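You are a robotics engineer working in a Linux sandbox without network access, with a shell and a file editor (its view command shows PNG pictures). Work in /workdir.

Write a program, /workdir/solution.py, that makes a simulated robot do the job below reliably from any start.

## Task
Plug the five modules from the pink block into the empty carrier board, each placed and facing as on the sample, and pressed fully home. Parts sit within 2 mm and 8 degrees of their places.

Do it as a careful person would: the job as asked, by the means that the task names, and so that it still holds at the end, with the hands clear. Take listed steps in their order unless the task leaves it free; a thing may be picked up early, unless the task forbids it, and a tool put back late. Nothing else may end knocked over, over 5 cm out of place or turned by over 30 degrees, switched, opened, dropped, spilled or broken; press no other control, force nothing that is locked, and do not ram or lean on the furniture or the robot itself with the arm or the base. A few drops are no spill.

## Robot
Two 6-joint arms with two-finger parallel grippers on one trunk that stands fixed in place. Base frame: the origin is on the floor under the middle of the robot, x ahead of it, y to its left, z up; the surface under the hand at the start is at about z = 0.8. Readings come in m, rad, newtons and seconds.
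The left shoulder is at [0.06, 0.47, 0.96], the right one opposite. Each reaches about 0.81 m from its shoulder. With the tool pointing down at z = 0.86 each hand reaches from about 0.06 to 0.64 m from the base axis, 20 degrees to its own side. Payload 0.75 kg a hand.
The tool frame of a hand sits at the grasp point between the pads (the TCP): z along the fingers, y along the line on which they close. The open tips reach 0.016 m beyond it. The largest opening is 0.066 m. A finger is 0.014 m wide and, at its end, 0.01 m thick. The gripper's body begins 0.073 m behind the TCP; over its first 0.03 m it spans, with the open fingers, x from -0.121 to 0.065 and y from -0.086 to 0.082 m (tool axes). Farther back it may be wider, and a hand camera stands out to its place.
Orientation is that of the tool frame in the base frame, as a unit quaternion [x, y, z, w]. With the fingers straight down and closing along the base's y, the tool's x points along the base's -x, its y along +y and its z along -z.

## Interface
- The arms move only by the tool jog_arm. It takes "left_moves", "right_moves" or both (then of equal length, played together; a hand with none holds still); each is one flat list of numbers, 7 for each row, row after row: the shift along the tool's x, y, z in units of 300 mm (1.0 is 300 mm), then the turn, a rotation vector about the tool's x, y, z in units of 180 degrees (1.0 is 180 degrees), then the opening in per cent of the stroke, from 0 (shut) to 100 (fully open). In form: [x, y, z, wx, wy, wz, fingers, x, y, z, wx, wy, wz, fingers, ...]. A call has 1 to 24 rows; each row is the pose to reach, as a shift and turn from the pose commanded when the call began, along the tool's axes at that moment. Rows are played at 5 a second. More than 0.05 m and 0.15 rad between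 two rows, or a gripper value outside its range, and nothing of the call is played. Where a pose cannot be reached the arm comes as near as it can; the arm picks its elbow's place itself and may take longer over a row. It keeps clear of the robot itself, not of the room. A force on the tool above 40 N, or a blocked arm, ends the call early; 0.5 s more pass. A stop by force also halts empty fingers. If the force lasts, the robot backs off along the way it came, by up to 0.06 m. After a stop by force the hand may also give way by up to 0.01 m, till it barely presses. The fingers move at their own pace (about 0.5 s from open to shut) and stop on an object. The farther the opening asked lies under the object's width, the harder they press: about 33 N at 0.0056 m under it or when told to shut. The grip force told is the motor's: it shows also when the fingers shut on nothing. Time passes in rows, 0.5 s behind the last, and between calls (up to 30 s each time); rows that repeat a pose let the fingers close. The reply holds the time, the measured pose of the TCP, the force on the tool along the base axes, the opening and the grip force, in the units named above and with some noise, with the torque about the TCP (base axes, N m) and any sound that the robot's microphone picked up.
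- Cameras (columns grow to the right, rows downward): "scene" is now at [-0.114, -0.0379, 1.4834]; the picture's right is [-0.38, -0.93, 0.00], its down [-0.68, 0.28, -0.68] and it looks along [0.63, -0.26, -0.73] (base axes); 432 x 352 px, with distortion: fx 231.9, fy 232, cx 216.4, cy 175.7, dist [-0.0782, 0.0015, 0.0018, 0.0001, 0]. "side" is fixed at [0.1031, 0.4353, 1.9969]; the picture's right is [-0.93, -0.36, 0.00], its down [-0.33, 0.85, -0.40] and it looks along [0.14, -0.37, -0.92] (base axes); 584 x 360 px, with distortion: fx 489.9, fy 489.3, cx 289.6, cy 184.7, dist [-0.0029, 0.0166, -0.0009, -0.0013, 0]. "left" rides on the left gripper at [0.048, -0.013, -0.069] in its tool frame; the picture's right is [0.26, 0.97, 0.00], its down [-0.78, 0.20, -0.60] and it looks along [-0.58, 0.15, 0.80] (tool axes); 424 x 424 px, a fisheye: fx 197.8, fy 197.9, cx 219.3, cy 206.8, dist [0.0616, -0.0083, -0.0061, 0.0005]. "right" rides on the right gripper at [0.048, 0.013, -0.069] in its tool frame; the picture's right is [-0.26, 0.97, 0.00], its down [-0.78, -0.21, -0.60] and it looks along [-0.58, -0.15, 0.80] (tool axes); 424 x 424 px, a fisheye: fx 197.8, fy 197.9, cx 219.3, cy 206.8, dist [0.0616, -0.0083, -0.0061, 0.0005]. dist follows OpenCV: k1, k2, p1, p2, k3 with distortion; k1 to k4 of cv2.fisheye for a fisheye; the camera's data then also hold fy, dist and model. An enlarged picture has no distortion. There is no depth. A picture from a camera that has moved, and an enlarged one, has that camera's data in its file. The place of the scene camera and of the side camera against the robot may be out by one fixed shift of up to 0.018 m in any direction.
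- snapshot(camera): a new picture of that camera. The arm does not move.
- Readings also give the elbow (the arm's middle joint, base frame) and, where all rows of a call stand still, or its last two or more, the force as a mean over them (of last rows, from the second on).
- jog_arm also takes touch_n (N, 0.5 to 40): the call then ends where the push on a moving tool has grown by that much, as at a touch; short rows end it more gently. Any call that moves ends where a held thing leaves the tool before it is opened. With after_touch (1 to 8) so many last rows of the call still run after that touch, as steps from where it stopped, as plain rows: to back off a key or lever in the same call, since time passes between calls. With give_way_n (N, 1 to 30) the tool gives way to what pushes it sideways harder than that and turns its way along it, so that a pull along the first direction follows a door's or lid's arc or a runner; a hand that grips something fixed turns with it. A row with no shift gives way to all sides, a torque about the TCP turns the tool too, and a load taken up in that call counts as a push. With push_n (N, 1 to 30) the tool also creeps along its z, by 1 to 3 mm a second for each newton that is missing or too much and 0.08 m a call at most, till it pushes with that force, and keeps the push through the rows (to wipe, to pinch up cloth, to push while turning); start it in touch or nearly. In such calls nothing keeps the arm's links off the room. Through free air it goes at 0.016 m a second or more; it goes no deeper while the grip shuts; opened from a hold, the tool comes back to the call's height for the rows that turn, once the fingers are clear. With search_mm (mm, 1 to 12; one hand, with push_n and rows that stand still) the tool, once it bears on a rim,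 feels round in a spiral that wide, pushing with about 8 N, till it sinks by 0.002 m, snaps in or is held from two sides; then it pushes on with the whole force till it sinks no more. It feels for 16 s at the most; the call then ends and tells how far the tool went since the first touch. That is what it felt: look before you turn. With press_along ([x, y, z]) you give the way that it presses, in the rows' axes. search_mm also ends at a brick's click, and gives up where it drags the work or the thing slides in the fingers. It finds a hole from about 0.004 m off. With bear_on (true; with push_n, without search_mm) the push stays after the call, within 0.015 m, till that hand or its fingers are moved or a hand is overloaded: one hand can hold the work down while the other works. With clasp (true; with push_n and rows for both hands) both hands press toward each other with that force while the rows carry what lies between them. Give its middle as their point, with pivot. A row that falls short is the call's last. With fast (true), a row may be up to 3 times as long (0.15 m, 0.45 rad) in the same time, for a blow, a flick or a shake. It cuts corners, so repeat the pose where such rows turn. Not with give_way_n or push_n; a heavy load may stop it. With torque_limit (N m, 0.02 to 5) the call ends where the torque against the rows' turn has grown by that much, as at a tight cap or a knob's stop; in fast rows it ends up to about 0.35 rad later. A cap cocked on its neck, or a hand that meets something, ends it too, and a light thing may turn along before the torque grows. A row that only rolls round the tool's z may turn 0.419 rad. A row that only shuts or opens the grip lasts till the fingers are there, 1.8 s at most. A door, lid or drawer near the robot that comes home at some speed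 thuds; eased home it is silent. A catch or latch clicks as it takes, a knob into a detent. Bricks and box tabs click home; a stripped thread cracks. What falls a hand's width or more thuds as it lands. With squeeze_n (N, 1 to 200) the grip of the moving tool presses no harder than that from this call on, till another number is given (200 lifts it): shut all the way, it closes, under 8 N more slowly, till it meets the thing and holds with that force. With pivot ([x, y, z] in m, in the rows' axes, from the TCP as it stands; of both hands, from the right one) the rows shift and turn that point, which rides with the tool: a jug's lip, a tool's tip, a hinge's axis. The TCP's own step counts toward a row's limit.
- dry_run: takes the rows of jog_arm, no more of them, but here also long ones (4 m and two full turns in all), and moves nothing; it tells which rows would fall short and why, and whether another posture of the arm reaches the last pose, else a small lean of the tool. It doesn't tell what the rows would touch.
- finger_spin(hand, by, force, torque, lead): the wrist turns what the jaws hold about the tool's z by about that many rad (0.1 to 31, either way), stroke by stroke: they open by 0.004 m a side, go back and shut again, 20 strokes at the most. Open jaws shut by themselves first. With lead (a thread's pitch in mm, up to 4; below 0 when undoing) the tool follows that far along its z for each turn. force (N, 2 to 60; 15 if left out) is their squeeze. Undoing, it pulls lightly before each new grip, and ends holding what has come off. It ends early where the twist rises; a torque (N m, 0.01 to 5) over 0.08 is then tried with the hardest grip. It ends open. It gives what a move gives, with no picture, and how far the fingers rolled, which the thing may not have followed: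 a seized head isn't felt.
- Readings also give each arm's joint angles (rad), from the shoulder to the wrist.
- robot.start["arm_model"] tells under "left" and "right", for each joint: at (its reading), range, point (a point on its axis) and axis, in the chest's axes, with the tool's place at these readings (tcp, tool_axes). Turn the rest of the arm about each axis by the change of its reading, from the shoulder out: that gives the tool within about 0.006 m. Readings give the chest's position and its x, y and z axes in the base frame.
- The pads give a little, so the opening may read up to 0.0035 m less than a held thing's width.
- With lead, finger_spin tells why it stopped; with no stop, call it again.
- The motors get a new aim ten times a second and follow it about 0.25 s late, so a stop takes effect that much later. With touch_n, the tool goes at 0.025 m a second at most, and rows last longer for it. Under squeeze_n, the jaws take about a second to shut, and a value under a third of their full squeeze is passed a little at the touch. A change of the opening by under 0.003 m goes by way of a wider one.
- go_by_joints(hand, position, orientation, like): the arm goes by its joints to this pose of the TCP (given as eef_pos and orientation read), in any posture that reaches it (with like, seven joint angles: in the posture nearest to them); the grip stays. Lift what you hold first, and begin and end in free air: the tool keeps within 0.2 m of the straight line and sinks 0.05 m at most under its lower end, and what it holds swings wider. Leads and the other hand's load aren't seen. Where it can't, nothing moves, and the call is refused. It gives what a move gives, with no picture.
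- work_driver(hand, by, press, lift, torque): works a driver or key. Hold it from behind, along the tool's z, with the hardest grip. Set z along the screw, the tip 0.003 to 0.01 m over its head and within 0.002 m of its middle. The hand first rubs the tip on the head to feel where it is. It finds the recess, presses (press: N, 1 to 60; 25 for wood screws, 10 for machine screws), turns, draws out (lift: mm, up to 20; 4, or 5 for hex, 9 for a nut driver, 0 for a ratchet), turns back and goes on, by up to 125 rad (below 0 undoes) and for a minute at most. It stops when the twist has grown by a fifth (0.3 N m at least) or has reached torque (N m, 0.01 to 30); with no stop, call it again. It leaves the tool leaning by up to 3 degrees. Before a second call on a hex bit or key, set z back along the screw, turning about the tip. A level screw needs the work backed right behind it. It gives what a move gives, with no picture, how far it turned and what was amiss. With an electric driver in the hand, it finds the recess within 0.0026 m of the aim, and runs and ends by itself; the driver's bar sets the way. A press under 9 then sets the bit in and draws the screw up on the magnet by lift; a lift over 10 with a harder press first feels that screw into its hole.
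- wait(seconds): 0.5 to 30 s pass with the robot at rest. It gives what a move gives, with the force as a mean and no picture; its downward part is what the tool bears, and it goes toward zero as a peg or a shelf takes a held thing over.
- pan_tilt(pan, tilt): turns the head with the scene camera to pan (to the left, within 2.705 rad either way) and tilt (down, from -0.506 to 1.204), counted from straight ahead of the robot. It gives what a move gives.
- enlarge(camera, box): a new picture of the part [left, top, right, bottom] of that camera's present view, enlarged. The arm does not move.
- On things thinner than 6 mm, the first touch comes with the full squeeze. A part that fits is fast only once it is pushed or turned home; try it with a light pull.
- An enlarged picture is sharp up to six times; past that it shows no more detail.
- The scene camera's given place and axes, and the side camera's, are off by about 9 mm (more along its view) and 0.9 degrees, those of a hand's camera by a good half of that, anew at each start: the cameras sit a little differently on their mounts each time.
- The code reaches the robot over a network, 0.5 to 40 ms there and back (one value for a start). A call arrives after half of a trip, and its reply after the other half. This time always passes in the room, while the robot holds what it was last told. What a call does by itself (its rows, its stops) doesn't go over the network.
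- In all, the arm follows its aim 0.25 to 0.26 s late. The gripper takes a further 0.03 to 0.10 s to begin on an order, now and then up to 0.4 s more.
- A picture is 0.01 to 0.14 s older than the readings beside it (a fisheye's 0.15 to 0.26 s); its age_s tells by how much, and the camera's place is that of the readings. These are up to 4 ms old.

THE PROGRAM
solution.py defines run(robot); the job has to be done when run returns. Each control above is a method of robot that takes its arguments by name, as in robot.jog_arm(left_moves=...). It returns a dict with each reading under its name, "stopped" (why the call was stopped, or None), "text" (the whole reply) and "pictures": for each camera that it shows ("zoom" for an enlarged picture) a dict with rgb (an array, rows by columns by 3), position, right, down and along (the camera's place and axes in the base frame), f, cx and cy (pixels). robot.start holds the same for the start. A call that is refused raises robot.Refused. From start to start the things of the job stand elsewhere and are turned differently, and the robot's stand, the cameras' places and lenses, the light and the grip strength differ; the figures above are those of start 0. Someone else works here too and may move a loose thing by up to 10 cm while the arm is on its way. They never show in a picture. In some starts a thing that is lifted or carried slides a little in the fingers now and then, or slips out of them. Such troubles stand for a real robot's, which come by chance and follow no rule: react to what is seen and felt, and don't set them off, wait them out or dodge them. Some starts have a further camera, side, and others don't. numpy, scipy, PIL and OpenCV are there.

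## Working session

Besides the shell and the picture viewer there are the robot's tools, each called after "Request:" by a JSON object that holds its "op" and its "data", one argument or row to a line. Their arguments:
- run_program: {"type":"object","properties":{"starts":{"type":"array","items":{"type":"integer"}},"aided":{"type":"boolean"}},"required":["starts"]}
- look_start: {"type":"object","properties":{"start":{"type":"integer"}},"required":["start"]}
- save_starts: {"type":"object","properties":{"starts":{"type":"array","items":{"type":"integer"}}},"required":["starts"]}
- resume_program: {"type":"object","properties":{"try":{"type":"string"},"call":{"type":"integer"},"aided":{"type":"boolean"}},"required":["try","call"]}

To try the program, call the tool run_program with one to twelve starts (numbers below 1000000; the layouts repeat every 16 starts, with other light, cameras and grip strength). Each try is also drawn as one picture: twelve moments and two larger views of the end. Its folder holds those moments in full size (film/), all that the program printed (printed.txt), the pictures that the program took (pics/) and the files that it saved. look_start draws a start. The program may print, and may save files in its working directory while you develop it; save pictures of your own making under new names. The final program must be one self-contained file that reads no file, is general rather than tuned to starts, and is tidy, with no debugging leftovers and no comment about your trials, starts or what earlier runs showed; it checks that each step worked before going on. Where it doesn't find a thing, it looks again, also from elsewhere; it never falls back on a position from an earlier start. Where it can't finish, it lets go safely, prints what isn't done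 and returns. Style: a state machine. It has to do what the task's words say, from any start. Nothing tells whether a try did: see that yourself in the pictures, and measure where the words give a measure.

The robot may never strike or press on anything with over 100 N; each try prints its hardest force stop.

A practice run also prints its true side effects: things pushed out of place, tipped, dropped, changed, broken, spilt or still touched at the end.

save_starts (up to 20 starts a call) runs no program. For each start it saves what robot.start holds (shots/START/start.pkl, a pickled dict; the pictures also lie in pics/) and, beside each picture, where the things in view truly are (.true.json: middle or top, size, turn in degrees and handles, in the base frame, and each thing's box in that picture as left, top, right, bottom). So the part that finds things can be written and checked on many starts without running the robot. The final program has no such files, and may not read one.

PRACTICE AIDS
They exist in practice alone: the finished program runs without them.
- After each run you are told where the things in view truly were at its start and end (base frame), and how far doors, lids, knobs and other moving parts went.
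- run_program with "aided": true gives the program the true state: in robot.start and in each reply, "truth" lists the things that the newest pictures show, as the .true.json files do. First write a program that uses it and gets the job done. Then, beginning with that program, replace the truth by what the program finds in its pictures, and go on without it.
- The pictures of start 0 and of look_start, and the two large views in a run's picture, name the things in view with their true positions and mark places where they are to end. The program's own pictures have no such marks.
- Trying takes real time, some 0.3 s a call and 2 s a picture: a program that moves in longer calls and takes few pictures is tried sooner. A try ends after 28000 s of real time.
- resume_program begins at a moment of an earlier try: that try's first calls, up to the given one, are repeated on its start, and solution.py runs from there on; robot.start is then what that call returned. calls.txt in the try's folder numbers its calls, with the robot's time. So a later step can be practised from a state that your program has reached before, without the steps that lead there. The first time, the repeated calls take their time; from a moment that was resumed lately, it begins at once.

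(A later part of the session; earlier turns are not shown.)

```bash
cd /workdir; cat src/50_job.py; cat dev/hooks.py dev/trailer.py build.py
```

```text
# ---------------------------------------------------------------- the job

ENTRY = SOCKET_TOP + PLUG_END - SEATED      # a module's height over its seat when the plug meets the socket's rim
TRAVEL_HEIGHT = 100
SURVEY_PLACES = [(400, 30), (400, 250), (400, -200), (550, 30)]


class State(Enum):
    """Each state's value names the method of Job that does its work and gives the next state."""
    SURVEY = 'survey'
    CALIBRATE = 'calibrate'
    READ_SAMPLE = 'read_sample'
    SEARCH = 'search'
    PLAN = 'plan'
    APPROACH = 'approach'
    GRASP = 'grasp'
    CARRY = 'carry'
    ALIGN = 'align'
    PLUG_IN = 'plug_in'
    SET_DOWN = 'set_down'
    RELEASE = 'release'
    INSPECT = 'inspect'
    RECOVER = 'recover'
    FINAL_CHECK = 'final_check'
    DONE = 'done'


class Job:
    MOST_STEPS = 400
    MOST_SETBACKS = 10      # for one module, or for getting ready

    def __init__(self, robot):
        self.body = Body(robot)
        self.head = Head(self.body)
        self.arms = [Arm(self.body, hand) for hand in ('left', 'right')]
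        self.bench = Bench()
        self.move = None                                    # the move under way
        self.held = None                                    # its module's pose in the tool frame, while gripped
        self.goal = None                                    # the tool's pose that puts the module in its place
        self.misses = 0                                     # tries at the socket with the present grip
        self.setbacks = Counter()
        self.failures = {module: [] for module in MODULES}  # hand and tool pose of grasps that went wrong

    def run(self):
        state = State.SURVEY
        for _ in range(self.MOST_STEPS):
            try:
                state = getattr(self, state.value)()
            except Setback as setback:
                subject = self.move.module if self.move else None
                print(f'{state.value}{f" ({subject.name})" if subject else ""}: {setback}')
                self.setbacks[subject] += 1
                state = State.RECOVER
            if state is State.DONE or max(self.setbacks.values(), default=0) > 2 * self.MOST_SETBACKS:
                break
        self.finish()

    def pending(self):
        """The modules that are neither mounted nor given up."""
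        return [m for m in MODULES if m not in self.bench.mounted and self.setbacks[m] < self.MOST_SETBACKS]

    def make_way(self, arm=None):
        for other in self.arms:
            if other is not arm:
                other.park()

    def hand_views(self, place, distance, radius, arms=None):
        """Pictures of the place from one viewpoint after another, each unlike the earlier ones."""
        for arm in arms or sorted(self.arms, key=lambda arm: norm(arm.shoulder - place)):
            poses = arm.viewpoints(place, [distance])
            if len(poses) < 12:
                poses = arm.viewpoints(place, [distance, 1.5 * distance, 2 * distance])
            if not poses:
                continue
            postures = arm.joints_for(np.array(poses)) * (3, 3, 3, 2, 2, 0.7)
            novelty = 100 - norm(postures - postures.mean(0))
            for _ in range(min(7, len(poses))):
                choice = novelty.argmax()
                novelty = np.minimum(novelty, norm(postures - postures[choice]))
                self.make_way(arm)
                arm.travel(poses[choice], 120, FULL_GAP)
                yield arm.look(place, radius)

    # -- getting ready

    def survey(self):
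        """Find the carrier, the sample and the pink block with the scene camera."""
        for arm in self.arms:
            arm.back_off()
        self.make_way()
        bench = self.bench
        place = np.array([*SURVEY_PLACES[self.setbacks[None] % len(SURVEY_PLACES)], TABLE])
        self.head.face(place)
        wide = self.head.look(place, 400)
        if bench.carrier is None:
            bench.carrier = self.find_flat(wide, place, BOARD, BOARD_TOP, 'carrier')
        wide.screens = [(BOARD, bench.carrier)]
        if bench.sample is None:
            bench.sample = self.find_flat(wide, place, SAMPLE, BOARD_TOP, 'sample')
        if bench.block is None:
            bench.block = self.find_flat(wide, place, BLOCK, BLOCK_TOP, 'pink block')
        return State.CALIBRATE

    def find_flat(self, wide, place, shape, top, name):
        guess = max(match(wide, shape, place + Z * (top + shape.middle[2]), UPRIGHT, 320), key=lambda found: found[0])[1]
        middle = at_height(wide, apply(guess, shape.middle), TABLE + top + shape.middle[2])
        view = self.head.look(middle, 115)
        fit = fit_resting(view, shape, middle, UPRIGHT, 30, 2)
        if fit.edges < 0.6 or fit.colours < 0.4:
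            raise Setback(f'the {name} does not show where it seemed to be')
        return frame(turn(Z * heading(fit.pose)), at_height(view, fit.pose[:3, 3], TABLE + top))

    def calibrate(self):
        """Find each hand's fingers in its camera, then learn the arm's errors from views of the carrier."""
        carrier = self.bench.carrier
        for arm in self.arms:
            if arm.mount is arm.given_mount:
                self.find_fingers(arm)
            if len(arm.sightings) >= 3:
                continue
            for view in self.hand_views(carrier[:3, 3], 230, 115, [arm]):
                turns = [turn(Z * yaw * DEG) @ carrier[:3, :3] for yaw in (-7, 0, 7)]
                fit = fit_resting(view, BOARD, carrier[:3, 3], turns, 60, 1)
                if fit.edges > 0.7 and fit.doubt < 1:
                    miss = offset(carrier, fit.pose)
                    arm.learn(view, fit.pose, carrier)
                    if len(arm.sightings) >= 3 and norm(miss[:3]) < 2.5 and norm(miss[3:]) < 0.6 * DEG:
                        break
            if len(arm.sightings) < 3:
                raise Setback(f'the {arm.hand} camera did not find the carrier')
        return State.READ_SAMPLE

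    def find_fingers(self, arm):
        mounts = []
        self.make_way(arm)
        for x, y, opening in ((400, 250, 55), (400, 250, 30), (450, 150, 45), (380, 80, 35), (480, 330, 50)):
            arm.travel(frame(pointing(0), (x, arm.side * y, TABLE + 170)), 130, opening)
            view = arm.look(apply(arm.tool, (0, 0, -3)), opening / 2 + 22)
            view.screens = []
            fit = fit_fingers(view, finger_shape(arm.gap), view.tool)
            if fit.edges > 0.7:
                mount = inv(fit.pose) @ view.pose
                for other in mounts:
                    if norm(offset(*map(inv, (mount, other)))[:3]) < 2:
                        arm.mount = moved(mount, offset(mount, other) / 2)
                        return
                mounts.append(mount)
        raise Setback(f'the {arm.hand} camera did not find its fingers')

    def read_sample(self):
        """See which way each module faces on the sample."""
        bench, evidence = self.bench, np.zeros(len(MODULES))
        middle = apply(bench.sample, SAMPLE.middle)
        for view in self.hand_views(middle, 200, 100):
            fit = fit_resting(view, SAMPLE, middle, [bench.sample[:3, :3]], 20, 1)
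            if fit.edges < 0.6:
                continue
            bench.sample = levelled(fit.pose)
            evidence += [likeness(view, m.shape, fit.pose @ m.seat()) - likeness(view, m.shape, fit.pose @ m.seat(math.pi))
                         for m in MODULES]
            if np.abs(evidence).min() > 0.1:
                bench.facing = {m: 0.0 if e > 0 else math.pi for m, e in zip(MODULES, evidence)}
                return State.SEARCH
        raise Setback('the modules on the sample could not be made out')

    # -- finding and choosing

    def search(self):
        """Look for the modules whose place is not known: with the scene camera, then from nearby with the hands."""
        bench = self.bench
        self.make_way()
        row = unit(bench.block[:3, 3] - bench.carrier[:3, 3]) * (1, 1, 0)
        ahead = np.cross(Z, row)
        near = [bench.block[:3, 3] + across * row + 20 * ahead for across in (0, -170, 150)]
        far = [bench.block[:3, 3] + across * row + forward * ahead for across, forward in
               ((-100, 190), (100, 190), (-330, 60), (310, 40))]
        hand_views = ((view, place) for first in (0, 1) for place in near + far
                      for view in itertools.islice(self.hand_views(place, 250, 160), first, first + 1))
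        for view, place in itertools.chain(((self.head.look(place, 150), place) for place in near + far), hand_views):
            fingers = view.screens
            for module in self.pending():
                if module not in bench.loose:
                    view.screens = fingers + [(SAMPLE_SPACE, bench.sample)] + bench.modules()
                    self.find_module(view, module, place)
            if all(module in bench.loose for module in self.pending()):
                return State.PLAN
        for module in self.pending():
            if module not in bench.loose:
                print(f'search: the {module.name} module is not to be seen')
                self.setbacks[module] += self.MOST_SETBACKS // 2
        return State.PLAN

    def find_module(self, view, module, place):
        relief = Relief([(BOARD, self.bench.carrier), (BLOCK, self.bench.block)])
        spots = colour_spots(view, module, place, 190, 5)
        scores = [max(score for score, _ in match(view, module.shape, spot, UPRIGHT[::2], 12)) for spot in spots]
        for index in np.argsort(scores)[::-1][:2]:
            floor = min(relief.at(spots[index]), TABLE + BOARD_TOP)
            spot = at_height(view, spots[index], floor + PLUG_END)
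            fit = identify(view, module, spot, 16, floor) if scores[index] > 0.25 else None
            if fit and view.shows(apply(fit.pose, module.shape.corners)).mean() > 0.7:
                middle = apply(fit.pose, module.shape.middle)
                resting = at_height(view, middle, floor + module.shape.height(fit.pose))
                self.bench.loose[module] = shift(resting - middle) @ fit.pose
                return

    def plan(self):
        """Choose the easiest of the moves that are open."""
        bench, last = self.bench, self.move and self.move.arm
        self.move = None
        planners = [Planner(bench, self.arms, m, self.failures[m]) for m in self.pending() if m in bench.loose]
        if not planners:
            return State.SEARCH if self.pending() else State.FINAL_CHECK
        best, least = None, np.inf
        for relays, planner, arm in itertools.product((False, True), planners, self.arms):
            extra = 2 * (arm is not last) + 2 * self.setbacks[planner.module] + planner.module.shape.corners[:, 2].max() / 10
            move = planner.move(arm, least - extra if relays else 0)
            if move.cost + extra < least:
                best, least = move, move.cost + extra
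        if best is None:
            for planner in planners:
                print(f'plan: the {planner.module.name} module is out of reach')
                self.setbacks[planner.module] += self.MOST_SETBACKS // 2
                del bench.loose[planner.module]
            return State.PLAN
        self.move = best
        return State.APPROACH

    # -- taking a module

    def approach(self):
        """Hover over the module, see exactly how it lies, and fit the grasp to that."""
        bench, arm, module, grasp = self.bench, self.move.arm, self.move.module, self.move.grasp
        pose = bench.loose[module]
        tool = pose @ grasp['pose']
        self.make_way(arm)
        rise = max(30, apply(pose, module.shape.corners)[:, 2].max() + TIP + 12 - tool[2, 3])
        arm.travel(shift(Z * rise) @ tool, TRAVEL_HEIGHT, grasp['width'] + 14)
        self.failures[module].append((arm.hand, tool))
        self.look_at(arm, module, pose)
        self.failures[module].pop()
        move = Planner(bench, self.arms, module, self.failures[module]).move(arm, keep=tool)
        if move.cost > self.move.cost + 4:
            return State.PLAN
        self.move = move
        change = offset(tool, bench.loose[module] @ move.grasp['pose'])
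        return State.GRASP if norm(change[:2]) < 15 and norm(change[3:]) < 16 * DEG else State.APPROACH

    def look_at(self, arm, module, expected):
        """Find the module near the expected pose with the hand's camera, and the pink block if it is beside it."""
        bench, middle = self.bench, apply(expected, module.shape.middle)
        view = arm.look(middle, module.shape.radius + 28)
        view.screens += bench.modules(but=module)
        fit = identify(view, module, middle, 18, middle[2] - module.shape.height(expected), expected)
        if fit is None:
            raise Setback('the module is not where it was')
        bench.loose[module] = fit.pose
        block = fit_edges(view, BLOCK, bench.block, (24, 12, 6, 3, 2), [(module.shape, fit.pose)], (5, 5, 0.1, 0.001, 0.001, 0.02))
        if block.edges > 0.6:
            bench.block = block.pose

    def grasp(self):
        """Go down round the module and close on the edges of its board."""
        arm, module, grasp = self.move.arm, self.move.module, self.move.grasp
        pose = self.bench.loose[module]
        tool = pose @ grasp['pose']
        self.failures[module].append((arm.hand, tool))
        arm.opening = min(FULL_GAP, grasp['width'] + 2 * grasp['room'])
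        above = shift(Z * (grasp['depth'] + 6)) @ tool
        arm.lower(above, 9)
        arm.centre(above, 1.2)
        short = arm.lower(tool, 4.5)
        if short > max(grasp['depth'] - 3, 1.3):
            raise Setback(f'the fingers were held up {short:.1f} mm above the grasp')
        if short > 0.6:
            arm.relax()
        arm.grip(0)
        if not self.gripping():
            raise Setback(f'the fingers closed to {arm.gap:.1f} mm')
        self.failures[module].pop()
        self.held = inv(arm.tool) @ pose
        self.held[1, 3] = 0
        self.misses = 0
        del self.bench.loose[module]
        return State.CARRY

    def gripping(self):
        return -4 < self.move.arm.gap - self.move.grasp['width'] < 1.5

    # -- bringing it to its place

    def destination(self):
        return self.bench.seat(self.move.module) if self.move.rest is None else self.bench.block @ self.move.rest

    def carry(self):
        """Carry the module, no higher than the things on the way ask, to just over its destination."""
        arm = self.move.arm
        hover = shift(Z * (ENTRY + 12 if self.move.rest is None else 16)) @ self.destination() @ inv(self.held)
        way = np.linspace(arm.tool[:3, 3], hover[:3, 3], 40)
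        highest = Relief(self.bench.things()).at(way, 45).max() - TABLE
        arm.travel(hover, max(highest, 32) + 38)
        if not self.gripping():
            raise Setback('the module left the fingers')
        return State.ALIGN

    def align(self):
        """See in one picture how the module sits in the fingers and where its destination is."""
        bench, move, arm, module = self.bench, self.move, self.move.arm, self.move.module
        place = self.destination()
        view = arm.look((place[:3, 3] + apply(arm.tool, self.held[:3, 3])) / 2 - 5 * Z, 62)
        pose = self.fit_held(view)
        self.held = inv(view.tool) @ pose
        slip = offset(inv(move.grasp['pose']), self.held)
        if norm(slip[:3]) > 4 or norm(slip[3:]) > 7 * DEG:
            grasp = np.array([move.grasp])
            grasp['pose'] = inv(self.held)
            better = Planner(bench, self.arms, module, []).best(arm, grasp, np.zeros(1))
            if np.isfinite(better.cost):
                self.move = better
                return State.CARRY
        view.screens += [(module.shape, pose)] + bench.modules()
        if move.rest is None:
            board = fit_edges(view, BOARD, bench.carrier, (16, 10, 6, 3, 2), leeway=FIXED)
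            if board.edges < 0.6:
                raise Setback('the carrier does not show under the module')
            self.goal = board.pose @ module.seat(bench.facing[module]) @ inv(self.held)
            return State.PLUG_IN
        block = fit_resting(view, BLOCK, apply(bench.block, BLOCK.middle), [bench.block[:3, :3]], 12, 1)
        if block.colours < 0.3:
            raise Setback('the pink block does not show under the module')
        self.goal = place @ inv(self.held)
        return State.SET_DOWN

    def fit_held(self, view):
        shape, expected = self.move.module.shape, view.tool @ self.held
        fit = fit_edges(view, shape, expected, (16, 10, 6, 3, 2), leeway=(6, 6, 6, 0.1, 0.1, 0.1))
        if fit.edges < 0.85:
            turns = [turn(view.tool[:3, 1] * a * DEG) @ expected[:3, :3] for a in range(-48, 49, 8)]
            guesses = sorted(match(view, shape, apply(expected, shape.middle), turns, 14), key=lambda found: -found[0])
            fit = max([fit] + [fit_edges(view, shape, T, (16, 10, 6, 3, 2)) for _, T in guesses[:3]], key=lambda f: f.edges)
        if fit.edges < 0.6:
            raise Setback('the module does not show in the fingers')
        return fit.pose

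    def plug_in(self):
        """Steer the plug into the socket, let the socket guide it, and press until it snaps home."""
        arm, goal = self.move.arm, self.goal
        above = shift(Z * (ENTRY + 2.5)) @ goal
        arm.lower(above, 4)
        arm.centre(above, 0.7)
        self.body.sounds.clear()
        line = goal
        for _ in range(24):
            arm.steer(shift(Z * (arm.height_over(line) - 2.2)) @ line)
            snapped = any('snap' in sound or 'click' in sound for sound in self.body.sounds)
            entered = snapped or arm.height_over(goal) < ENTRY - 2.5
            if entered and line is goal:
                line = frame(goal[:3, :3], arm.tool[:3, 3])
            if arm.push - arm.friction > (24 if entered and not snapped else 12):
                break
        if not entered:
            raise Setback('the plug bears on the rim of the socket')
        if not snapped and arm.height_over(goal) > 0.5:
            raise Setback('the module did not snap home')
        return State.RELEASE

    def set_down(self):
        """Stand the module on the pink block, for another grasp."""
        arm = self.move.arm
        arm.lower(shift(Z * 4) @ self.goal, 6)
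        arm.centre(shift(Z * 4) @ self.goal, 2)
        if arm.lower(shift(-Z * 8) @ self.goal, 2) < 1:
            raise Setback('the module did not meet the pink block')
        return State.RELEASE

    def release(self):
        arm, grasp = self.move.arm, self.move.grasp
        arm.relax()
        self.bench.loose[self.move.module] = arm.tool @ self.held
        self.held = None
        arm.grip(grasp['width'] + 2 * grasp['room'])
        arm.move(shift(Z * 45) @ arm.tool)
        return State.INSPECT

    def inspect(self):
        """See that the module has stayed as it was put."""
        bench, arm, module = self.bench, self.move.arm, self.move.module
        if self.move.rest is None:
            seated = self.seating(arm.look(bench.seat(module)[:3, 3], 65), module)
            if seated is not None:
                del bench.loose[module]
                bench.mounted[module] = module.seat(bench.facing[module])
                return State.PLAN
            raise Setback('the module does not sit home')
        self.look_at(arm, module, bench.loose[module])
        return State.PLAN

    def seating(self, view, module):
        """The module's pose on the carrier if the picture shows it home and facing right, else None."""
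        bench, seat = self.bench, module.seat(self.bench.facing[module])
        others = bench.modules(but=module)
        board = fit_edges(view, BOARD, bench.carrier, (16, 10, 6, 3, 2), others + [(module.shape, bench.carrier @ seat)], FIXED)
        fit = fit_edges(view, module.shape, board.pose @ seat, (8, 6, 3, 2), others, (2, 2, 2, 0.05, 0.05, 0.05))
        miss = offset(board.pose @ seat, fit.pose)
        facing = likeness(view, module.shape, fit.pose) - likeness(view, module.shape, fit.pose @ frame(turn(Z * math.pi)))
        good = board.edges > 0.6 and fit.edges > 0.6 and facing > -0.03
        return miss if good and norm(miss[:2]) < 1.8 and miss[2] < 1.2 and norm(miss[3:]) < 5 * DEG else None

    # -- setbacks and the end

    def recover(self):
        """Back off; go on with the module if it is still in the fingers, else look for it anew."""
        bench, move = self.bench, self.move
        if move is None:
            for arm in self.arms:
                arm.back_off()
            if self.setbacks[None] >= self.MOST_SETBACKS:
                return State.DONE
            return State.SEARCH if bench.facing else State.SURVEY
        self.body.call('wait', seconds=1)
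        if self.held is not None and self.gripping():
            move.arm.back_off()
            self.misses += 1
            if self.misses > 5:
                return State.RELEASE
            return State.CARRY
        if self.held is None and move.arm.opening == 0:
            move.arm.grip(move.arm.gap + 8)
        move.arm.back_off()
        self.held = self.move = None
        bench.loose.pop(move.module, None)
        return State.SEARCH

    def final_check(self):
        """See once more that all the modules sit home."""
        bench = self.bench
        doubted = list(bench.mounted)
        for view in itertools.islice(self.hand_views(apply(bench.carrier, (0, 5, 12)), 180, 85), 4):
            doubted = [module for module in doubted if self.seating(view, module) is None]
            if not doubted:
                return State.DONE
        for module in doubted:
            print(f'final_check: the {module.name} module does not sit home')
            self.setbacks[module] += 2
            del bench.mounted[module]
        return State.PLAN

    def finish(self):
        try:
            self.make_way()
        except Setback as setback:
            print(f'finish: {setback}')
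        left = [module.name for module in MODULES if module not in self.bench.mounted]
        print(f'Not plugged in: {", ".join(left)}.' if left else 'All five modules are plugged in as on the sample.')


def run(robot):
    Job(robot).run()

# ---- dev hooks
def _D(x): return np.round(x/np.repeat((1,DEG),3),1)
def _wrap(owner,name,after):
    get=(lambda:owner[name]) if isinstance(owner,dict) else (lambda:getattr(owner,name))
    f=get()
    def g(*a,**k):
        r=f(*a,**k);after(r,*a,**k);return r
    if isinstance(owner,dict): owner[name]=g
    else: setattr(owner,name,g)
_J=[]
def _state(name):
    f=getattr(Job,name)
    def g(self):
        _J[:]=[self];m=self.move
        print('[%d t%.0f] %s %s'%(sum(n!='note' for n,*_ in _LOG)-1,self.body.readings['t'],name.upper(),m.module.colour if m else ''))
        r=f(self)
        if name in('plan','approach','align') and self.move and (name!='align' or self.move is not m):
            mv=self.move;G=mv.grasp['pose'];Q=self.destination();P=self.bench.loose.get(mv.module,Q)
            d=lambda T:'%d/%.2f'%(angle(T[:3,2],-Z)/DEG*np.sign(T[2,0]+1e-6),mv.arm.joints_for(T)[2])
            print('   move %s %s%s c%.1f g%.1f d%.1f %s>%s %s'%(mv.module.colour,mv.arm.hand[0].upper(),'Y' if abs(G[1,1])>.5 else 'X',mv.cost,mv.grasp['cost'],mv.grasp['depth'],d(P@G),d(Q@G),'' if mv.rest is None else 'REST%d'%(angle(mv.rest[:3,2],Z)/DEG)))
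        if name=='grasp': print('   gap',self.move.arm.gap-self.move.grasp['width'],'held',_D(offset(inv(self.move.grasp['pose']),self.held)))
        if name=='align': print('   held',_D(offset(inv(m.grasp['pose']),self.held)),'goal',_D(offset(self.destination()@inv(self.held),self.goal)) if r is not State.CARRY else '')
        if name=='survey': print('   ',[(T[:2,3].round(),round(heading(T)/DEG,1)) for T in(self.bench.carrier,self.bench.sample,self.bench.block)])
        if name=='read_sample': print('   ',list(self.bench.facing.values()))
        return r
    setattr(Job,name,g)
for _s in State:
    if _s is not State.DONE:_state(_s.value)
def _who(n=2): return [x.function for x in _ins.stack(0)[n:n+6]]
def _fit(r,view,shape,*a,**k):
    w=[x for x in _who(3) if x!='g']
    if w[0] in('fit_whole',) : return
    _show(r,view,shape,w[0])
def _show(r,view,shape,who):
    name={id(BOARD):'board',id(SAMPLE):'sample',id(BLOCK):'block',**{id(m.shape):m.colour for m in MODULES}}.get(id(shape),'fingers')
    note('fit',who=who,name=name,pose=r.pose,cam=view.pose,screens=[T for _,T in view.screens],edges=r.edges,colours=r.colours,gap=_J[0].move.arm.gap if _J[0].move else 0)
    print('     fit %s %s e%.2f c%.2f d%.2f'%(who,name,r.edges,r.colours,r.doubt),r.pose[:3,3].round(1),'yaw %.1f tilt %.1f'%(heading(r.pose)/DEG,angle(r.pose[:3,2],Z)/DEG))
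_wrap(globals(),'fit_edges',_fit)
_wrap(globals(),'fit_resting',lambda r,view,shape,*a,**k:None if 'identify' in _who(3)[:2] else _show(r,view,shape,'rest'))
_wrap(globals(),'identify',lambda r,view,m,place,*a:_show(r,view,m.shape,'identify') if r else (note('nofit',name=m.colour,place=place,cam=view.pose,args=a),print('     no',m.colour,place.round())))
_wrap(Job,'seating',lambda r,*a:print('     seating',a[2].colour,None if r is None else _D(r)))
def _steer(r,arm,T):
    j=_J[0];w=_who(3)
    if 'plug_in' in w or 'set_down' in w: print('       ',_D(offset(j.goal,arm.tool))[:3],arm.push,j.body.readings.get('heard') or '')
    elif 'grasp' in w: print('       ',_D(offset(j.bench.loose[j.move.module]@j.move.grasp['pose'],arm.tool))[:3],arm.push)
_wrap(Arm,'steer',_steer)

# ---- dev logging (not in the final file)
import pickle as _pk, time as _time, traceback as _tb, inspect as _ins
np.set_printoptions(precision=2, suppress=True, linewidth=200)
_LOG = []
class _Spy:
    def __init__(s, robot): s._r = robot; s.start = robot.start; s.Refused = robot.Refused; _LOG.append(('start', {}, robot.start, ''))
    def __getattr__(s, name):
        def f(**k):
            r = getattr(s._r, name)(**k)
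            _LOG.append((name, k, r, '<'.join(x.function for x in _ins.stack(0)[2:7]))); return r
        return f
def note(kind, **k): _LOG.append(('note', k, {}, kind))
_run = run
def run(robot):
    t = _time.time(); c = _time.process_time()
    try: _run(_Spy(robot))
    except Exception: _tb.print_exc(file=__import__('sys').stdout)
    finally:
        _pk.dump(_LOG, open('log.pkl', 'wb'))
        print('wall %.0f cpu %.0f pictures %d' % (_time.time() - t, _time.process_time() - c, sum(n in ('enlarge', 'snapshot') for n, *_ in _LOG)))
import sys,glob
mode=sys.argv[1]
parts=sorted(glob.glob('/workdir/src/[0-9]*.py'))
text=''.join(open(p).read() for p in parts)
open('/workdir/dev/sol.py','w').write(text)
if mode!='final':
    if mode!='dev': text+=open(f'/workdir/dev/{mode}.py').read()
    else: text+=open('/workdir/dev/hooks.py').read()
    text+=open('/workdir/dev/trailer.py').read()
open('/workdir/solution.py','w').write(text.rstrip()+'\n')
```

```bash
cd /workdir; python3 build.py dev
```

```text
(no output)
```

Request:
{"op": "run_program", "data": {
  "starts": [2,1],
  "aided": true
}}

```text
start 2: the program ran to its end; ended at 6 s after 14 calls; force stops 0; side effects: none; picture: runs/012_start2/film.png
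truly, at the start (base frame, m): purple controller module middle [0.502, -0.06, 0.808], turned 23.0 degrees; green radio module middle [0.284, 0.072, 0.808], turned -50.0 degrees; red thumbstick module middle [0.37, -0.151, 0.819], turned -140.0 degrees; blue screen module middle [0.431, 0.093, 0.811], turned -154.0 degrees; yellow keypad module middle [0.307, -0.144, 0.81], turned -42.0 degrees; white trackball middle [0.505, -0.125, 0.818], turned -89.0 degrees; black parts tray middle [0.505, -0.125, 0.808], turned -89.0 degrees; pink antistatic block middle [0.378, -0.016, 0.804], turned -90.0 degrees; flux brush middle [0.55, 0.05, 0.808], turned -90.0 degrees; small green lead board middle [0.63, -0.1, 0.804], turned -90.0 degrees; solder reel middle [0.697, -0.23, 0.813], turned -90.0 degrees; direction pad middle [0.586, -0.487, 0.827], turned to 0.0 degrees (shut 0.0, open 5.0); sponge middle [0.65, 0.07, 0.816]; bench cloth middle [0.623, 0.288, 0.801]; gamepad front shell middle [0.586, -0.506, 0.814], turned -90.0 degrees; thumbstick cap middle [0.664, -0.47, 0.811], turned -90.0 degrees
truly, at the end (base frame, m): purple controller module middle [0.502, -0.06, 0.808], turned 23.0 degrees; green radio module middle [0.284, 0.072, 0.808], turned -50.0 degrees; red thumbstick module middle [0.37, -0.151, 0.819], turned -140.0 degrees; blue screen module middle [0.431, 0.093, 0.811], turned -154.0 degrees; yellow keypad module middle [0.307, -0.144, 0.81], turned -42.0 degrees; white trackball middle [0.505, -0.125, 0.818], turned -89.0 degrees; black parts tray middle [0.505, -0.125, 0.808], turned -89.0 degrees; pink antistatic block middle [0.378, -0.016, 0.804], turned -90.0 degrees; small green lead board middle [0.63, -0.1, 0.804], turned -90.0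 degrees; flux brush middle [0.55, 0.05, 0.808], turned -90.0 degrees; solder reel middle [0.697, -0.23, 0.813], turned -90.0 degrees; direction pad middle [0.586, -0.487, 0.827], turned to 0.0 degrees (shut 0.0, open 5.0); bench cloth middle [0.623, 0.288, 0.801]; gamepad front shell middle [0.586, -0.506, 0.814], turned -90.0 degrees; sponge middle [0.65, 0.07, 0.816]; thumbstick cap middle [0.664, -0.47, 0.811], turned -90.0 degrees
truly, parts that move: direction pad turns from 0 (shut) to 5 (open) degrees: 0 at the start, 0 to 0 on the way, 0 at the end
[0 t0] SURVEY 
survey: jog_arm was refused: 100.30257186081695 is not a number from 0 to 100
[3 t5] RECOVER 
[3 t5] SURVEY 
survey: jog_arm was refused: 100.30257186081695 is not a number from 0 to 100
[3 t5] RECOVER 
[3 t5] SURVEY 
survey: jog_arm was refused: 100.30257186081695 is not a number from 0 to 100
[3 t5] RECOVER 
[3 t5] SURVEY 
survey: jog_arm was refused: 100.30257186081695 is not a number from 0 to 100
[3 t5] RECOVER 
[3 t5] SURVEY 
survey: jog_arm was refused: 100.30257186081695 is not a number from 0 to 100
[3 t5] RECOVER 
[3 t5] SURVEY 
survey: jog_arm was refused: 100.30257186081695 is not a number from 0 to 100
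[3 t5] RECOVER 
[3 t5] SURVEY 
survey: jog_arm was refused: 100.30257186081695 is not a number from 0 to 100
[3 t5] RECOVER 
[3 t5] SURVEY 
survey: jog_arm was refused: 100.30257186081695 is not a number from 0 to 100
[3 t5] RECOVER 
[3 t5] SURVEY 
survey: jog_arm was refused: 100.30257186081695 is not a number from 0 to 100
[3 t5] RECOVER 
[3 t5] SURVEY 
survey: jog_arm was refused: 100.30257186081695 is not a number from 0 to 100
[3 t5] RECOVER 
finish: jog_arm was refused: 100.30257186081695 is not a number from 0 to 100
Not plugged in: controller, radio, screen, keypad, thumbstick.
wall 6 cpu 0 pictures 0

start 1: the program ran to its end; ended at 409 s after 262 calls; force stops 0; side effects: none; picture: runs/012_start1/film.png
truly, at the start (base frame, m): purple controller module middle [0.457, 0.095, 0.808], turned -111.0 degrees; green radio module middle [0.233, -0.005, 0.808], turned -76.0 degrees; red thumbstick module middle [0.243, -0.087, 0.819], turned 114.0 degrees; blue screen module middle [0.243, 0.091, 0.807], turned -107.0 degrees; yellow keypad module middle [0.355, 0.107, 0.809], turned 131.0 degrees; white trackball middle [0.35, -0.136, 0.818], turned -68.0 degrees; pink antistatic block middle [0.328, 0.034, 0.804], turned -90.0 degrees; black parts tray middle [0.35, -0.136, 0.808], turned -68.0 degrees; flux brush middle [0.5, 0.1, 0.808], turned -90.0 degrees; small green lead board middle [0.58, -0.05, 0.804], turned -90.0 degrees; sponge middle [0.6, 0.12, 0.816]; solder reel middle [0.647, -0.18, 0.813], turned -90.0 degrees; soldering iron middle [0.73, -0.05, 0.828], turned -90.0 degrees; iron rest middle [0.73, -0.068, 0.82], turned -90.0 degrees
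truly, at the end (base frame, m): purple controller module middle [0.353, 0.212, 0.82], turned -90.0 degrees; green radio module middle [0.353, 0.15, 0.82], turned -91.0 degrees; red thumbstick module middle [0.305, 0.235, 0.832], turned -90.0 degrees; blue screen module middle [0.305, 0.19, 0.82], turned -90.0 degrees; yellow keypad module middle [0.305, 0.145, 0.823], turned -90.0 degrees; direction pad middle [0.536, -0.437, 0.827], turned to 0.0 degrees (shut 0.0, open 5.0); left rear paddle middle [0.525, -0.573, 0.83], slid to -0.0 (shut 0.0, open 0.001); gamepad front shell middle [0.536, -0.456, 0.814], turned -90.0 degrees; gamepad back shell middle [0.525, -0.613, 0.821], turned -90.0 degrees; right rear paddle middle [0.525, -0.654, 0.83], slid to -0.0 (shut 0.0, open 0.001); bench cloth middle [0.573, 0.338, 0.801]; thumbstick cap middle [0.614, -0.42, 0.811], turned -90.0 degrees; clear sensor lens middle [0.622, -0.444, 0.806], turned -90.0 degrees; green circuit board middle [0.622, -0.51, 0.803], turned -90.0 degrees; white trackball middle [0.35, -0.136, 0.818], turned -68.0 degrees; menu key strip middle [0.596, -0.605, 0.806], turned -90.0 degrees
truly, parts that move: direction pad turns from 0 (shut) to 5 (open) degrees: 0 at the start, 0 to 0 on the way, 0 at the end; left rear paddle slides from 0 (shut) to 1 (open) mm: -0 at the start, -0 to -0 on the way, -0 at the end; right rear paddle slides from 0 (shut) to 1 (open) mm: -0 at the start, -0 to -0 on the way, -0 at the end
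ilt 13.4
[236 t377] PLAN 
   move green LY c0.9 g0.0 d5.5 -5/1.61>-18/1.74 
[236 t377] APPROACH green
     fit identify green e0.97 c0.62 d0.45 [374.9 158.9 826.5] yaw -87.1 tilt 13.0
     fit look_at block e1.00 c0.00 d5.01 [346.1  45.8 809. ] yaw 88.7 tilt 0.0
   move green LY c0.2 g0.0 d5.5 7/1.44>-6/1.60 
[238 t382] GRASP green
        [-2.1  1.   5.8] 1.7
        [-1.2  0.2  4. ] 1.7
        [-1.2  0.   2.8] 2.0
        [-0.7 -0.1  2.5] 2.2
        [ 2.7 -1.3  2.2] 6.0
        [ 3.  -1.6  2. ] 4.1
        [ 2.1 -0.8  0.6] 4.9
   gap -1.1000000000000014 held [ 0.9  0.   0.4 -0.3 -0.1 -0.1]
[247 t392] CARRY green
[248 t394] ALIGN green
     fit fit_held green e0.87 c0.00 d0.86 [372.7 161.8 837.9] yaw -89.0 tilt 3.1
     fit align board e0.97 c0.00 d0.23 [346.7 200.7 811.7] yaw -90.2 tilt 0.0
   held [ 0.1  0.6  1.2  1.9 -0.8 -2. ] goal [ 0.3 -0.8 -0.3  0.  -0.  -0. ]
[249 t394] PLUG_IN green
        [0.1 0.2 6.8] 5.6 
        [ 0.8 -0.6  4. ] 11.2 
        [ 0.8 -0.7  0.3] 6.5 snap
        [ 0.9 -0.6 -0.6] 11.5 
        [ 1.  -0.7 -0.8] 16.4 
[255 t399] RELEASE green
[258 t402] INSPECT green
     fit seating board e0.98 c0.00 d0.25 [346.6 200.8 812.4] yaw -90.2 tilt 0.1
     fit seating green e0.97 c0.00 d0.70 [374.3 161.1 825.6] yaw -91.2 tilt 2.8
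     seating green [-0.6  0.4  0.   1.2 -2.5 -0.9]
[259 t402] PLAN green
[259 t402] FINAL_CHECK 
     fit seating board e0.86 c0.00 d0.23 [346.8 201.7 812.5] yaw -89.9 tilt 0.0
     fit seating purple e0.95 c0.00 d0.71 [375.8 224.1 824.9] yaw -90.3 tilt 2.6
     seating purple [ 0.5  0.3 -0.8 -0.4  2.6 -0.4]
     fit seating board e0.86 c0.00 d0.23 [346.8 201.7 812.5] yaw -89.9 tilt 0.0
     fit seating blue e0.99 c0.00 d0.69 [327.7 201.6 824.1] yaw -89.7 tilt 0.5
     seating blue [ 0.4 -0.1 -1.7  0.2  0.4  0.2]
     fit seating board e0.86 c0.00 d0.23 [346.8 201.7 812.5] yaw -89.9 tilt 0.0
     fit seating red e0.93 c0.00 d0.44 [327.7 246.6 824.3] yaw -89.7 tilt 0.3
     seating red [ 0.4 -0.1 -1.5  0.  -0.3  0.3]
     fit seating board e0.86 c0.00 d0.23 [346.8 201.7 812.5] yaw -89.9 tilt 0.0
     fit seating yellow e0.93 c0.00 d0.83 [327.8 155.5 824. ] yaw -89.7 tilt 0.6
     seating yellow [ 0.4 -1.2 -1.7 -0.6 -0.3  0.2]
     fit seating board e0.86 c0.00 d0.23 [346.8 201.7 812.5] yaw -89.9 tilt 0.0
     fit seating green e0.84 c0.00 d1.63 [375.1 161.8 825.4] yaw -91.3 tilt 2.0
     seating green [-0.3  0.  -0.3 -0.4 -1.9 -1.4]
All five modules are plugged in as on the sample.
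wall 473 cpu 64 pictures 57
```

```bash
cd /workdir; grep -v '^        ' runs/012_start1/printed.txt | cut -c1-170 | head -190
```

```text
[0 t0] SURVEY 
     fit rest board e0.88 c0.83 d1.07 [336.6 197.3 826.2] yaw -90.2 tilt 0.4
     fit rest sample e0.09 c0.37 d8.05 [ 367.  -139.3  801.4] yaw -51.3 tilt 11.5
survey: the sample does not show where it seemed to be
[10 t12] RECOVER 
[10 t12] SURVEY 
     fit rest sample e0.81 c0.68 d1.22 [336.9 370.7 825.4] yaw -90.2 tilt 0.4
     fit rest block e0.78 c0.56 d0.82 [338.1  43.6 822.3] yaw 89.8 tilt 0.3
    [(array([346., 201.]), -90.2), (array([346., 377.]), -90.2), (array([347.,  44.]), 89.8)]
[16 t17] CALIBRATE 
     fit fit_fingers fingers e0.85 c0.00 d0.16 [393.6 249.2 959.6] yaw -39.1 tilt 177.9
     fit fit_fingers fingers e0.87 c0.00 d0.18 [395.4 247.7 961.6] yaw -35.5 tilt 178.4
     fit rest board e0.97 c0.88 d0.24 [317.3 187.8 812.5] yaw -87.0 tilt 3.2
     fit rest board e0.90 c0.86 d0.23 [346.7 202.  812.4] yaw -90.2 tilt 0.9
     fit rest board e0.89 c0.70 d0.24 [347.5 201.1 812.7] yaw -90.1 tilt 0.1
     fit fit_fingers fingers e0.83 c0.00 d0.17 [ 400.6 -253.9  964.2] yaw 52.3 tilt 178.7
     fit fit_fingers fingers e0.99 c0.00 d0.23 [ 401.8 -252.8  966. ] yaw 54.3 tilt 179.2
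     fit rest board e0.96 c0.71 d0.38 [331.7 188.5 805.7] yaw -89.9 tilt 2.5
     fit rest board e0.88 c0.70 d0.26 [343.9 201.7 811.2] yaw -90.1 tilt 0.3
     fit rest board e0.95 c0.70 d0.54 [344.9 199.6 810. ] yaw -90.2 tilt 0.2
     fit rest board e0.93 c0.72 d0.46 [345.6 204.3 813. ] yaw -90.0 tilt 0.1
     fit rest board e0.90 c0.82 d0.46 [346.3 201.8 811.4] yaw -90.3 tilt 0.2
[44 t76] READ_SAMPLE 
     fit rest sample e0.85 c0.72 d0.20 [347.1 371.6 811. ] yaw -90.3 tilt 0.3
     fit rest sample e0.72 c0.59 d0.19 [347.3 371.3 811.7] yaw -90.1 tilt 0.1
    [0.0, 0.0, 0.0, 0.0, 0.0]
[50 t90] SEARCH 
     fit identify purple e0.98 c0.63 d7.18 [489.  106.9 801.5] yaw -111.9 tilt 0.0
     fit identify green e0.95 c0.65 d6.26 [247.3   4.7 817.7] yaw -75.4 tilt 0.0
     fit identify blue e0.98 c0.87 d4.03 [255.9 101.5 821.7] yaw -106.7 tilt 0.0
     fit identify yellow e0.98 c0.83 d5.35 [374.3 117.6 811.1] yaw 129.2 tilt 36.9
     fit identify red e0.94 c0.65 d5.97 [253.6 -76.9 823.6] yaw 114.0 tilt 0.0
[52 t95] PLAN 
   move purple LY c0.0 g0.0 d5.5 0/0.88>0/1.72 
[52 t95] APPROACH purple
     fit identify purple e0.97 c0.83 d0.22 [478.  106.1 812.2] yaw -111.7 tilt 0.0
     fit look_at block e1.00 c0.00 d5.00 [349.1  43.6 809. ] yaw 89.8 tilt 0.0
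   move purple LY c0.0 g0.0 d5.5 0/0.89>0/1.72 
[54 t103] GRASP purple
   gap -1.0 held [-0.1  0.  -2.5 -0.5 -0.4  0.1]
[57 t107] CARRY purple
[58 t110] ALIGN purple
     fit fit_held purple e0.93 c0.00 d0.40 [371.7 221.5 840.1] yaw -90.5 tilt 2.2
     fit align board e0.99 c0.00 d0.14 [346.7 200.8 811.4] yaw -90.2 tilt 0.0
   held [-1.1  0.1 -2.9  1.  -0.7  0.1] goal [ 0.3 -0.6 -0.6  0.  -0.  -0. ]
[59 t110] PLUG_IN purple
[67 t116] RELEASE purple
[70 t120] INSPECT purple
     fit seating board e1.00 c0.00 d0.15 [346.8 200.9 812. ] yaw -90.3 tilt 0.1
     fit seating purple e0.95 c0.00 d0.45 [375.6 222.7 824.3] yaw -90.2 tilt 0.3
     seating purple [ 0.2 -0.  -0.9 -0.2  0.3  0.1]
[71 t120] PLAN purple
   move blue LY c3.0 g1.5 d2.5 0/1.61>0/1.80 
[71 t120] APPROACH blue
     fit identify blue e0.97 c0.94 d0.20 [264.7 101.5 811.9] yaw -106.8 tilt 0.0
     fit look_at block e1.00 c0.00 d0.28 [349.7  44.  809. ] yaw 89.7 tilt 0.0
   move blue LY c3.0 g1.5 d2.5 0/1.60>0/1.80 
[73 t124] GRASP blue
   gap -0.6999999999999993 held [ 0.8  0.   0.2 -0.1  0.1 -0.2]
[77 t129] CARRY blue
[78 t131] ALIGN blue
     fit fit_held blue e0.96 c0.00 d0.34 [324.9 201.9 839.6] yaw -90.5 tilt 0.9
     fit align board e0.99 c0.00 d0.14 [346.8 200.9 811.4] yaw -90.3 tilt 0.1
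   held [-0.   0.1 -0.3 -0.5  0.2 -0. ] goal [ 0.4 -0.5 -0.6  0.1 -0.  -0.1]
[79 t131] PLUG_IN blue
[84 t135] RELEASE blue
[87 t138] INSPECT blue
     fit seating board e0.99 c0.00 d0.14 [346.9 200.8 812.9] yaw -90.3 tilt 0.0
     fit seating blue e0.99 c0.00 d0.41 [327.4 201.1 825.4] yaw -90.0 tilt 0.7
     seating blue [ 0.   0.1 -0.7  0.7  0.3  0.3]
[88 t138] PLAN blue
   move red LY c0.7 g0.0 d5.5 -11/0.90>-12/1.80 
[88 t138] APPROACH red
     fit identify red e0.73 c0.75 d0.33 [264.  -75.4 812.5] yaw 113.8 tilt 0.0
     fit look_at block e0.00 c0.00 d99.00 [349.7  44.  809. ] yaw 89.7 tilt 0.0
   move red LY c0.7 g0.0 d5.5 -6/0.74>-6/1.86 
[90 t144] GRASP red
   gap -0.8999999999999986 held [ 0.5  0.   0.1  0.  -0.8  0. ]
[97 t152] CARRY red
[99 t159] ALIGN red
     fit fit_held red e0.76 c0.00 d0.39 [325.7 244.6 841.4] yaw -90.1 tilt 0.3
     fit fit_held red e0.76 c0.00 d0.39 [325.7 244.6 841.4] yaw -90.2 tilt 0.3
     fit fit_held red e0.75 c0.00 d0.39 [325.7 244.6 841.4] yaw -90.1 tilt 0.3
     fit fit_held red e0.76 c0.00 d0.39 [325.7 244.6 841.4] yaw -90.2 tilt 0.3
     fit align board e0.92 c0.00 d0.20 [346.8 200.3 811.7] yaw -90.2 tilt 0.1
   held [ 0.4  0.1 -0.3  0.5 -0.9 -0.2] goal [ 0.4 -1.1 -0.3 -0.   0.  -0. ]
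[100 t159] PLUG_IN red
[109 t166] RELEASE red
[112 t169] INSPECT red
     fit seating board e0.89 c0.00 d0.24 [346.9 200.4 812.6] yaw -90.2 tilt 0.0
     fit seating red e0.84 c0.00 d0.59 [327.7 245.7 825.2] yaw -90.4 tilt 0.9
     seating red [ 0.1  0.2 -0.6  0.9 -0.2 -0.2]
[113 t169] PLAN red
   move green LY c3.0 g1.5 d2.5 0/1.16>0/1.52 
[113 t169] APPROACH green
     fit identify green e0.95 c0.70 d0.28 [253.5   5.9 811.8] yaw -76.2 tilt 0.0
     fit look_at block e0.89 c0.00 d0.27 [344.1  46.  809. ] yaw 89.4 tilt 0.0
   move green LX c5.5 g2.5 d2.5 0/1.15>0/1.52 
[116 t177] APPROACH green
     fit identify green e0.92 c0.72 d0.35 [254.3   6.4 812.4] yaw -75.0 tilt 0.0
     fit look_at block e0.87 c0.00 d0.21 [344.9  46.3 809. ] yaw 89.4 tilt 0.0
   move green LX c4.7 g3.7 d2.5 0/1.15>0/1.53 
[118 t183] GRASP green
   gap -1.0999999999999979 held [-0.8  0.  -7.6  0.8  0.   0.1]
[123 t188] CARRY green
[124 t191] ALIGN green
     fit fit_held green e0.95 c0.00 d0.75 [372.1 162.6 838.6] yaw -90.4 tilt 3.5
   move green LX c6.5 g3.7 d2.5 2/1.00>2/1.00 REST0
   held [ 0.1  0.  -8.1 -2.  -0.2  0.6] goal 
[125 t191] CARRY green
[127 t202] ALIGN green
     fit fit_held green e0.99 c0.00 d0.89 [318.4  19.8 828.8] yaw 89.9 tilt 1.5
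     fit rest block e0.94 c0.39 d0.44 [346.6  45.9 809.5] yaw 88.9 tilt 1.3
   held [-0.4  0.2  0.5  0.3 -0.2 -0.1] goal [0. 0. 0. 0. 0. 0.]
[128 t202] SET_DOWN green
[132 t206] RELEASE green
[135 t209] INSPECT green
     fit identify green e0.93 c0.70 d0.26 [319.6  19.4 822.4] yaw 89.1 tilt 0.0
     fit look_at block e0.64 c0.00 d0.12 [346.   46.5 809. ] yaw 88.9 tilt 0.0
[136 t209] PLAN green
   move green LY c0.0 g0.0 d5.5 0/1.06>0/1.53 
[136 t209] APPROACH green
     fit identify green e0.97 c0.74 d0.26 [319.4  19.7 821.7] yaw 89.0 tilt 0.0
     fit look_at block e0.77 c0.00 d0.17 [343.5  47.3 809. ] yaw 89.0 tilt 0.0
   move green LY c0.0 g0.0 d5.5 0/1.06>0/1.53 
[140 t222] GRASP green
   gap -1.1999999999999993 held [-0.   0.  -1.4  0.1  0.2  0. ]
[144 t226] CARRY green
[146 t234] ALIGN green
     fit fit_held green e0.98 c0.00 d0.73 [372.2 165.5 838.1] yaw -89.9 tilt 6.2
     fit align board e0.97 c0.00 d0.22 [346.6 201.4 810.9] yaw -90.1 tilt 0.1
   held [ 0.6  0.3 -1.4  5.5 -0.5 -0.3] goal [ 0.3 -0.1 -1.2  0.1 -0.   0.1]
[147 t234] PLUG_IN green
[161 t245] RELEASE green
[164 t248] INSPECT green
     fit seating board e0.97 c0.00 d0.24 [346.6 200.8 812.3] yaw -90.2 tilt 0.1
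     fit seating green e0.98 c0.00 d0.73 [375.2 160.4 824.7] yaw -89.8 tilt 0.4
     seating green [ 0.1 -0.3 -0.8  0.2 -0.2  0.4]
[165 t248] PLAN green
   move yellow LX c47.3 g2.5 d2.5 2/1.41>-35/0.92 REST0
[165 t248] APPROACH yellow
     fit identify yellow e0.86 c0.87 d0.32 [376.2 116.6 811.2] yaw 131.7 tilt 37.7
     fit look_at block e0.98 c0.00 d0.19 [346.4  46.2 809. ] yaw 88.8 tilt 0.0
   move yellow LX c45.2 g2.5 d2.5 1/1.37>-35/0.90 REST0
[167 t257] GRASP yellow
grasp (keypad): the fingers were held up 3.5 mm above the grasp
[173 t268] RECOVER yellow
[175 t271] SEARCH 
     fit identify yellow e0.96 c0.82 d5.53 [372.6 117.5 811.4] yaw 130.0 tilt 36.4
[178 t277] PLAN 
   move yellow LX c34.4 g3.7 d2.5 -2/1.41>35/0.86 REST0
[178 t277] APPROACH yellow
     fit identify yellow e0.96 c0.89 d0.27 [374.1 117.  810.7] yaw 131.2 tilt 38.2
     fit look_at block e0.98 c0.00 d0.19 [345.7  46.5 809. ] yaw 88.8 tilt 0.0
   move yellow LX c34.7 g3.7 d2.5 -2/1.36>35/0.87 REST0
[180 t289] GRASP yellow
   gap -0.8000000000000007 held [-0.3  0.   0.7  1.   0.1 -0.1]
[187 t301] CARRY yellow
[188 t305] ALIGN yellow
     fit fit_held yellow e0.75 c0.00 d0.42 [315.9  79.4 828.8] yaw 90.6 tilt 3.4
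     fit fit_held yellow e0.42 c0.00 d0.89 [318.9  79.7 827.6] yaw 90.2 tilt 42.3
     fit fit_held yellow e0.75 c0.00 d0.42 [315.9  79.4 828.8] yaw 90.6 tilt 3.4
     fit fit_held yellow e0.42 c0.00 d0.96 [319.9  79.8 832. ] yaw 87.1 tilt 48.0
     fit rest block e0.90 c0.31 d0.98 [347.4  46.3 811. ] yaw 89.4 tilt 3.0
   held [ 0.5 -0.2 -0.3  2.3  2.5 -1.4] goal [0. 0. 0. 0. 0. 0.]
[189 t305] SET_DOWN yellow
[194 t310] RELEASE yellow
[197 t313] INSPECT yellow
     fit identify yellow e0.91 c0.68 d0.22 [318.4  79.2 821.7] yaw 87.1 tilt 0.0
     fit look_at block e0.76 c0.00 d0.15 [343.8  47.2 809. ] yaw 88.6 tilt 0.0
[198 t313] PLAN yellow
   move yellow LY c0.0 g0.0 d5.5 0/1.36>0/1.65 
[198 t313] APPROACH yellow
     fit identify yellow e0.96 c0.86 d0.22 [318.   78.1 821.1] yaw 87.3 tilt 0.0
     fit look_at block e0.72 c0.00 d0.21 [346.1  45.9 809. ] yaw 88.8 tilt 0.0
   move yellow LY c0.0 g0.0 d5.5 0/1.36>0/1.65 
[200 t319] GRASP yellow
   gap -1.1000000000000014 held [-0.3  0.  -0.8  0.  -0.2  0.1]
[205 t324] CARRY yellow
[207 t332] ALIGN yellow
     fit fit_held yellow e0.89 c0.00 d0.38 [325.6 157.8 839.3] yaw -89.9 tilt 2.1
     fit align board e0.96 c0.00 d0.21 [347.1 201.2 811.6] yaw -90.2 tilt 0.1
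   held [-0.7  0.1 -1.2  1.3 -0.4 -0.2] goal [ 0.7 -0.3 -0.5  0.1  0.  -0. ]
[208 t332] PLUG_IN yellow
[218 t340] RELEASE yellow
[221 t344] INSPECT yellow
     fit seating board e0.95 c0.00 d0.24 [346.8 200.7 812.8] yaw -90.3 tilt 0.0
     fit seating yellow e0.96 c0.00 d0.40 [327.1 155.2 825.2] yaw -90.0 tilt 0.5
     seating yellow [ 0.  -0.6 -0.8 -0.5  0.   0.3]
[222 t344] PLAN yellow
```

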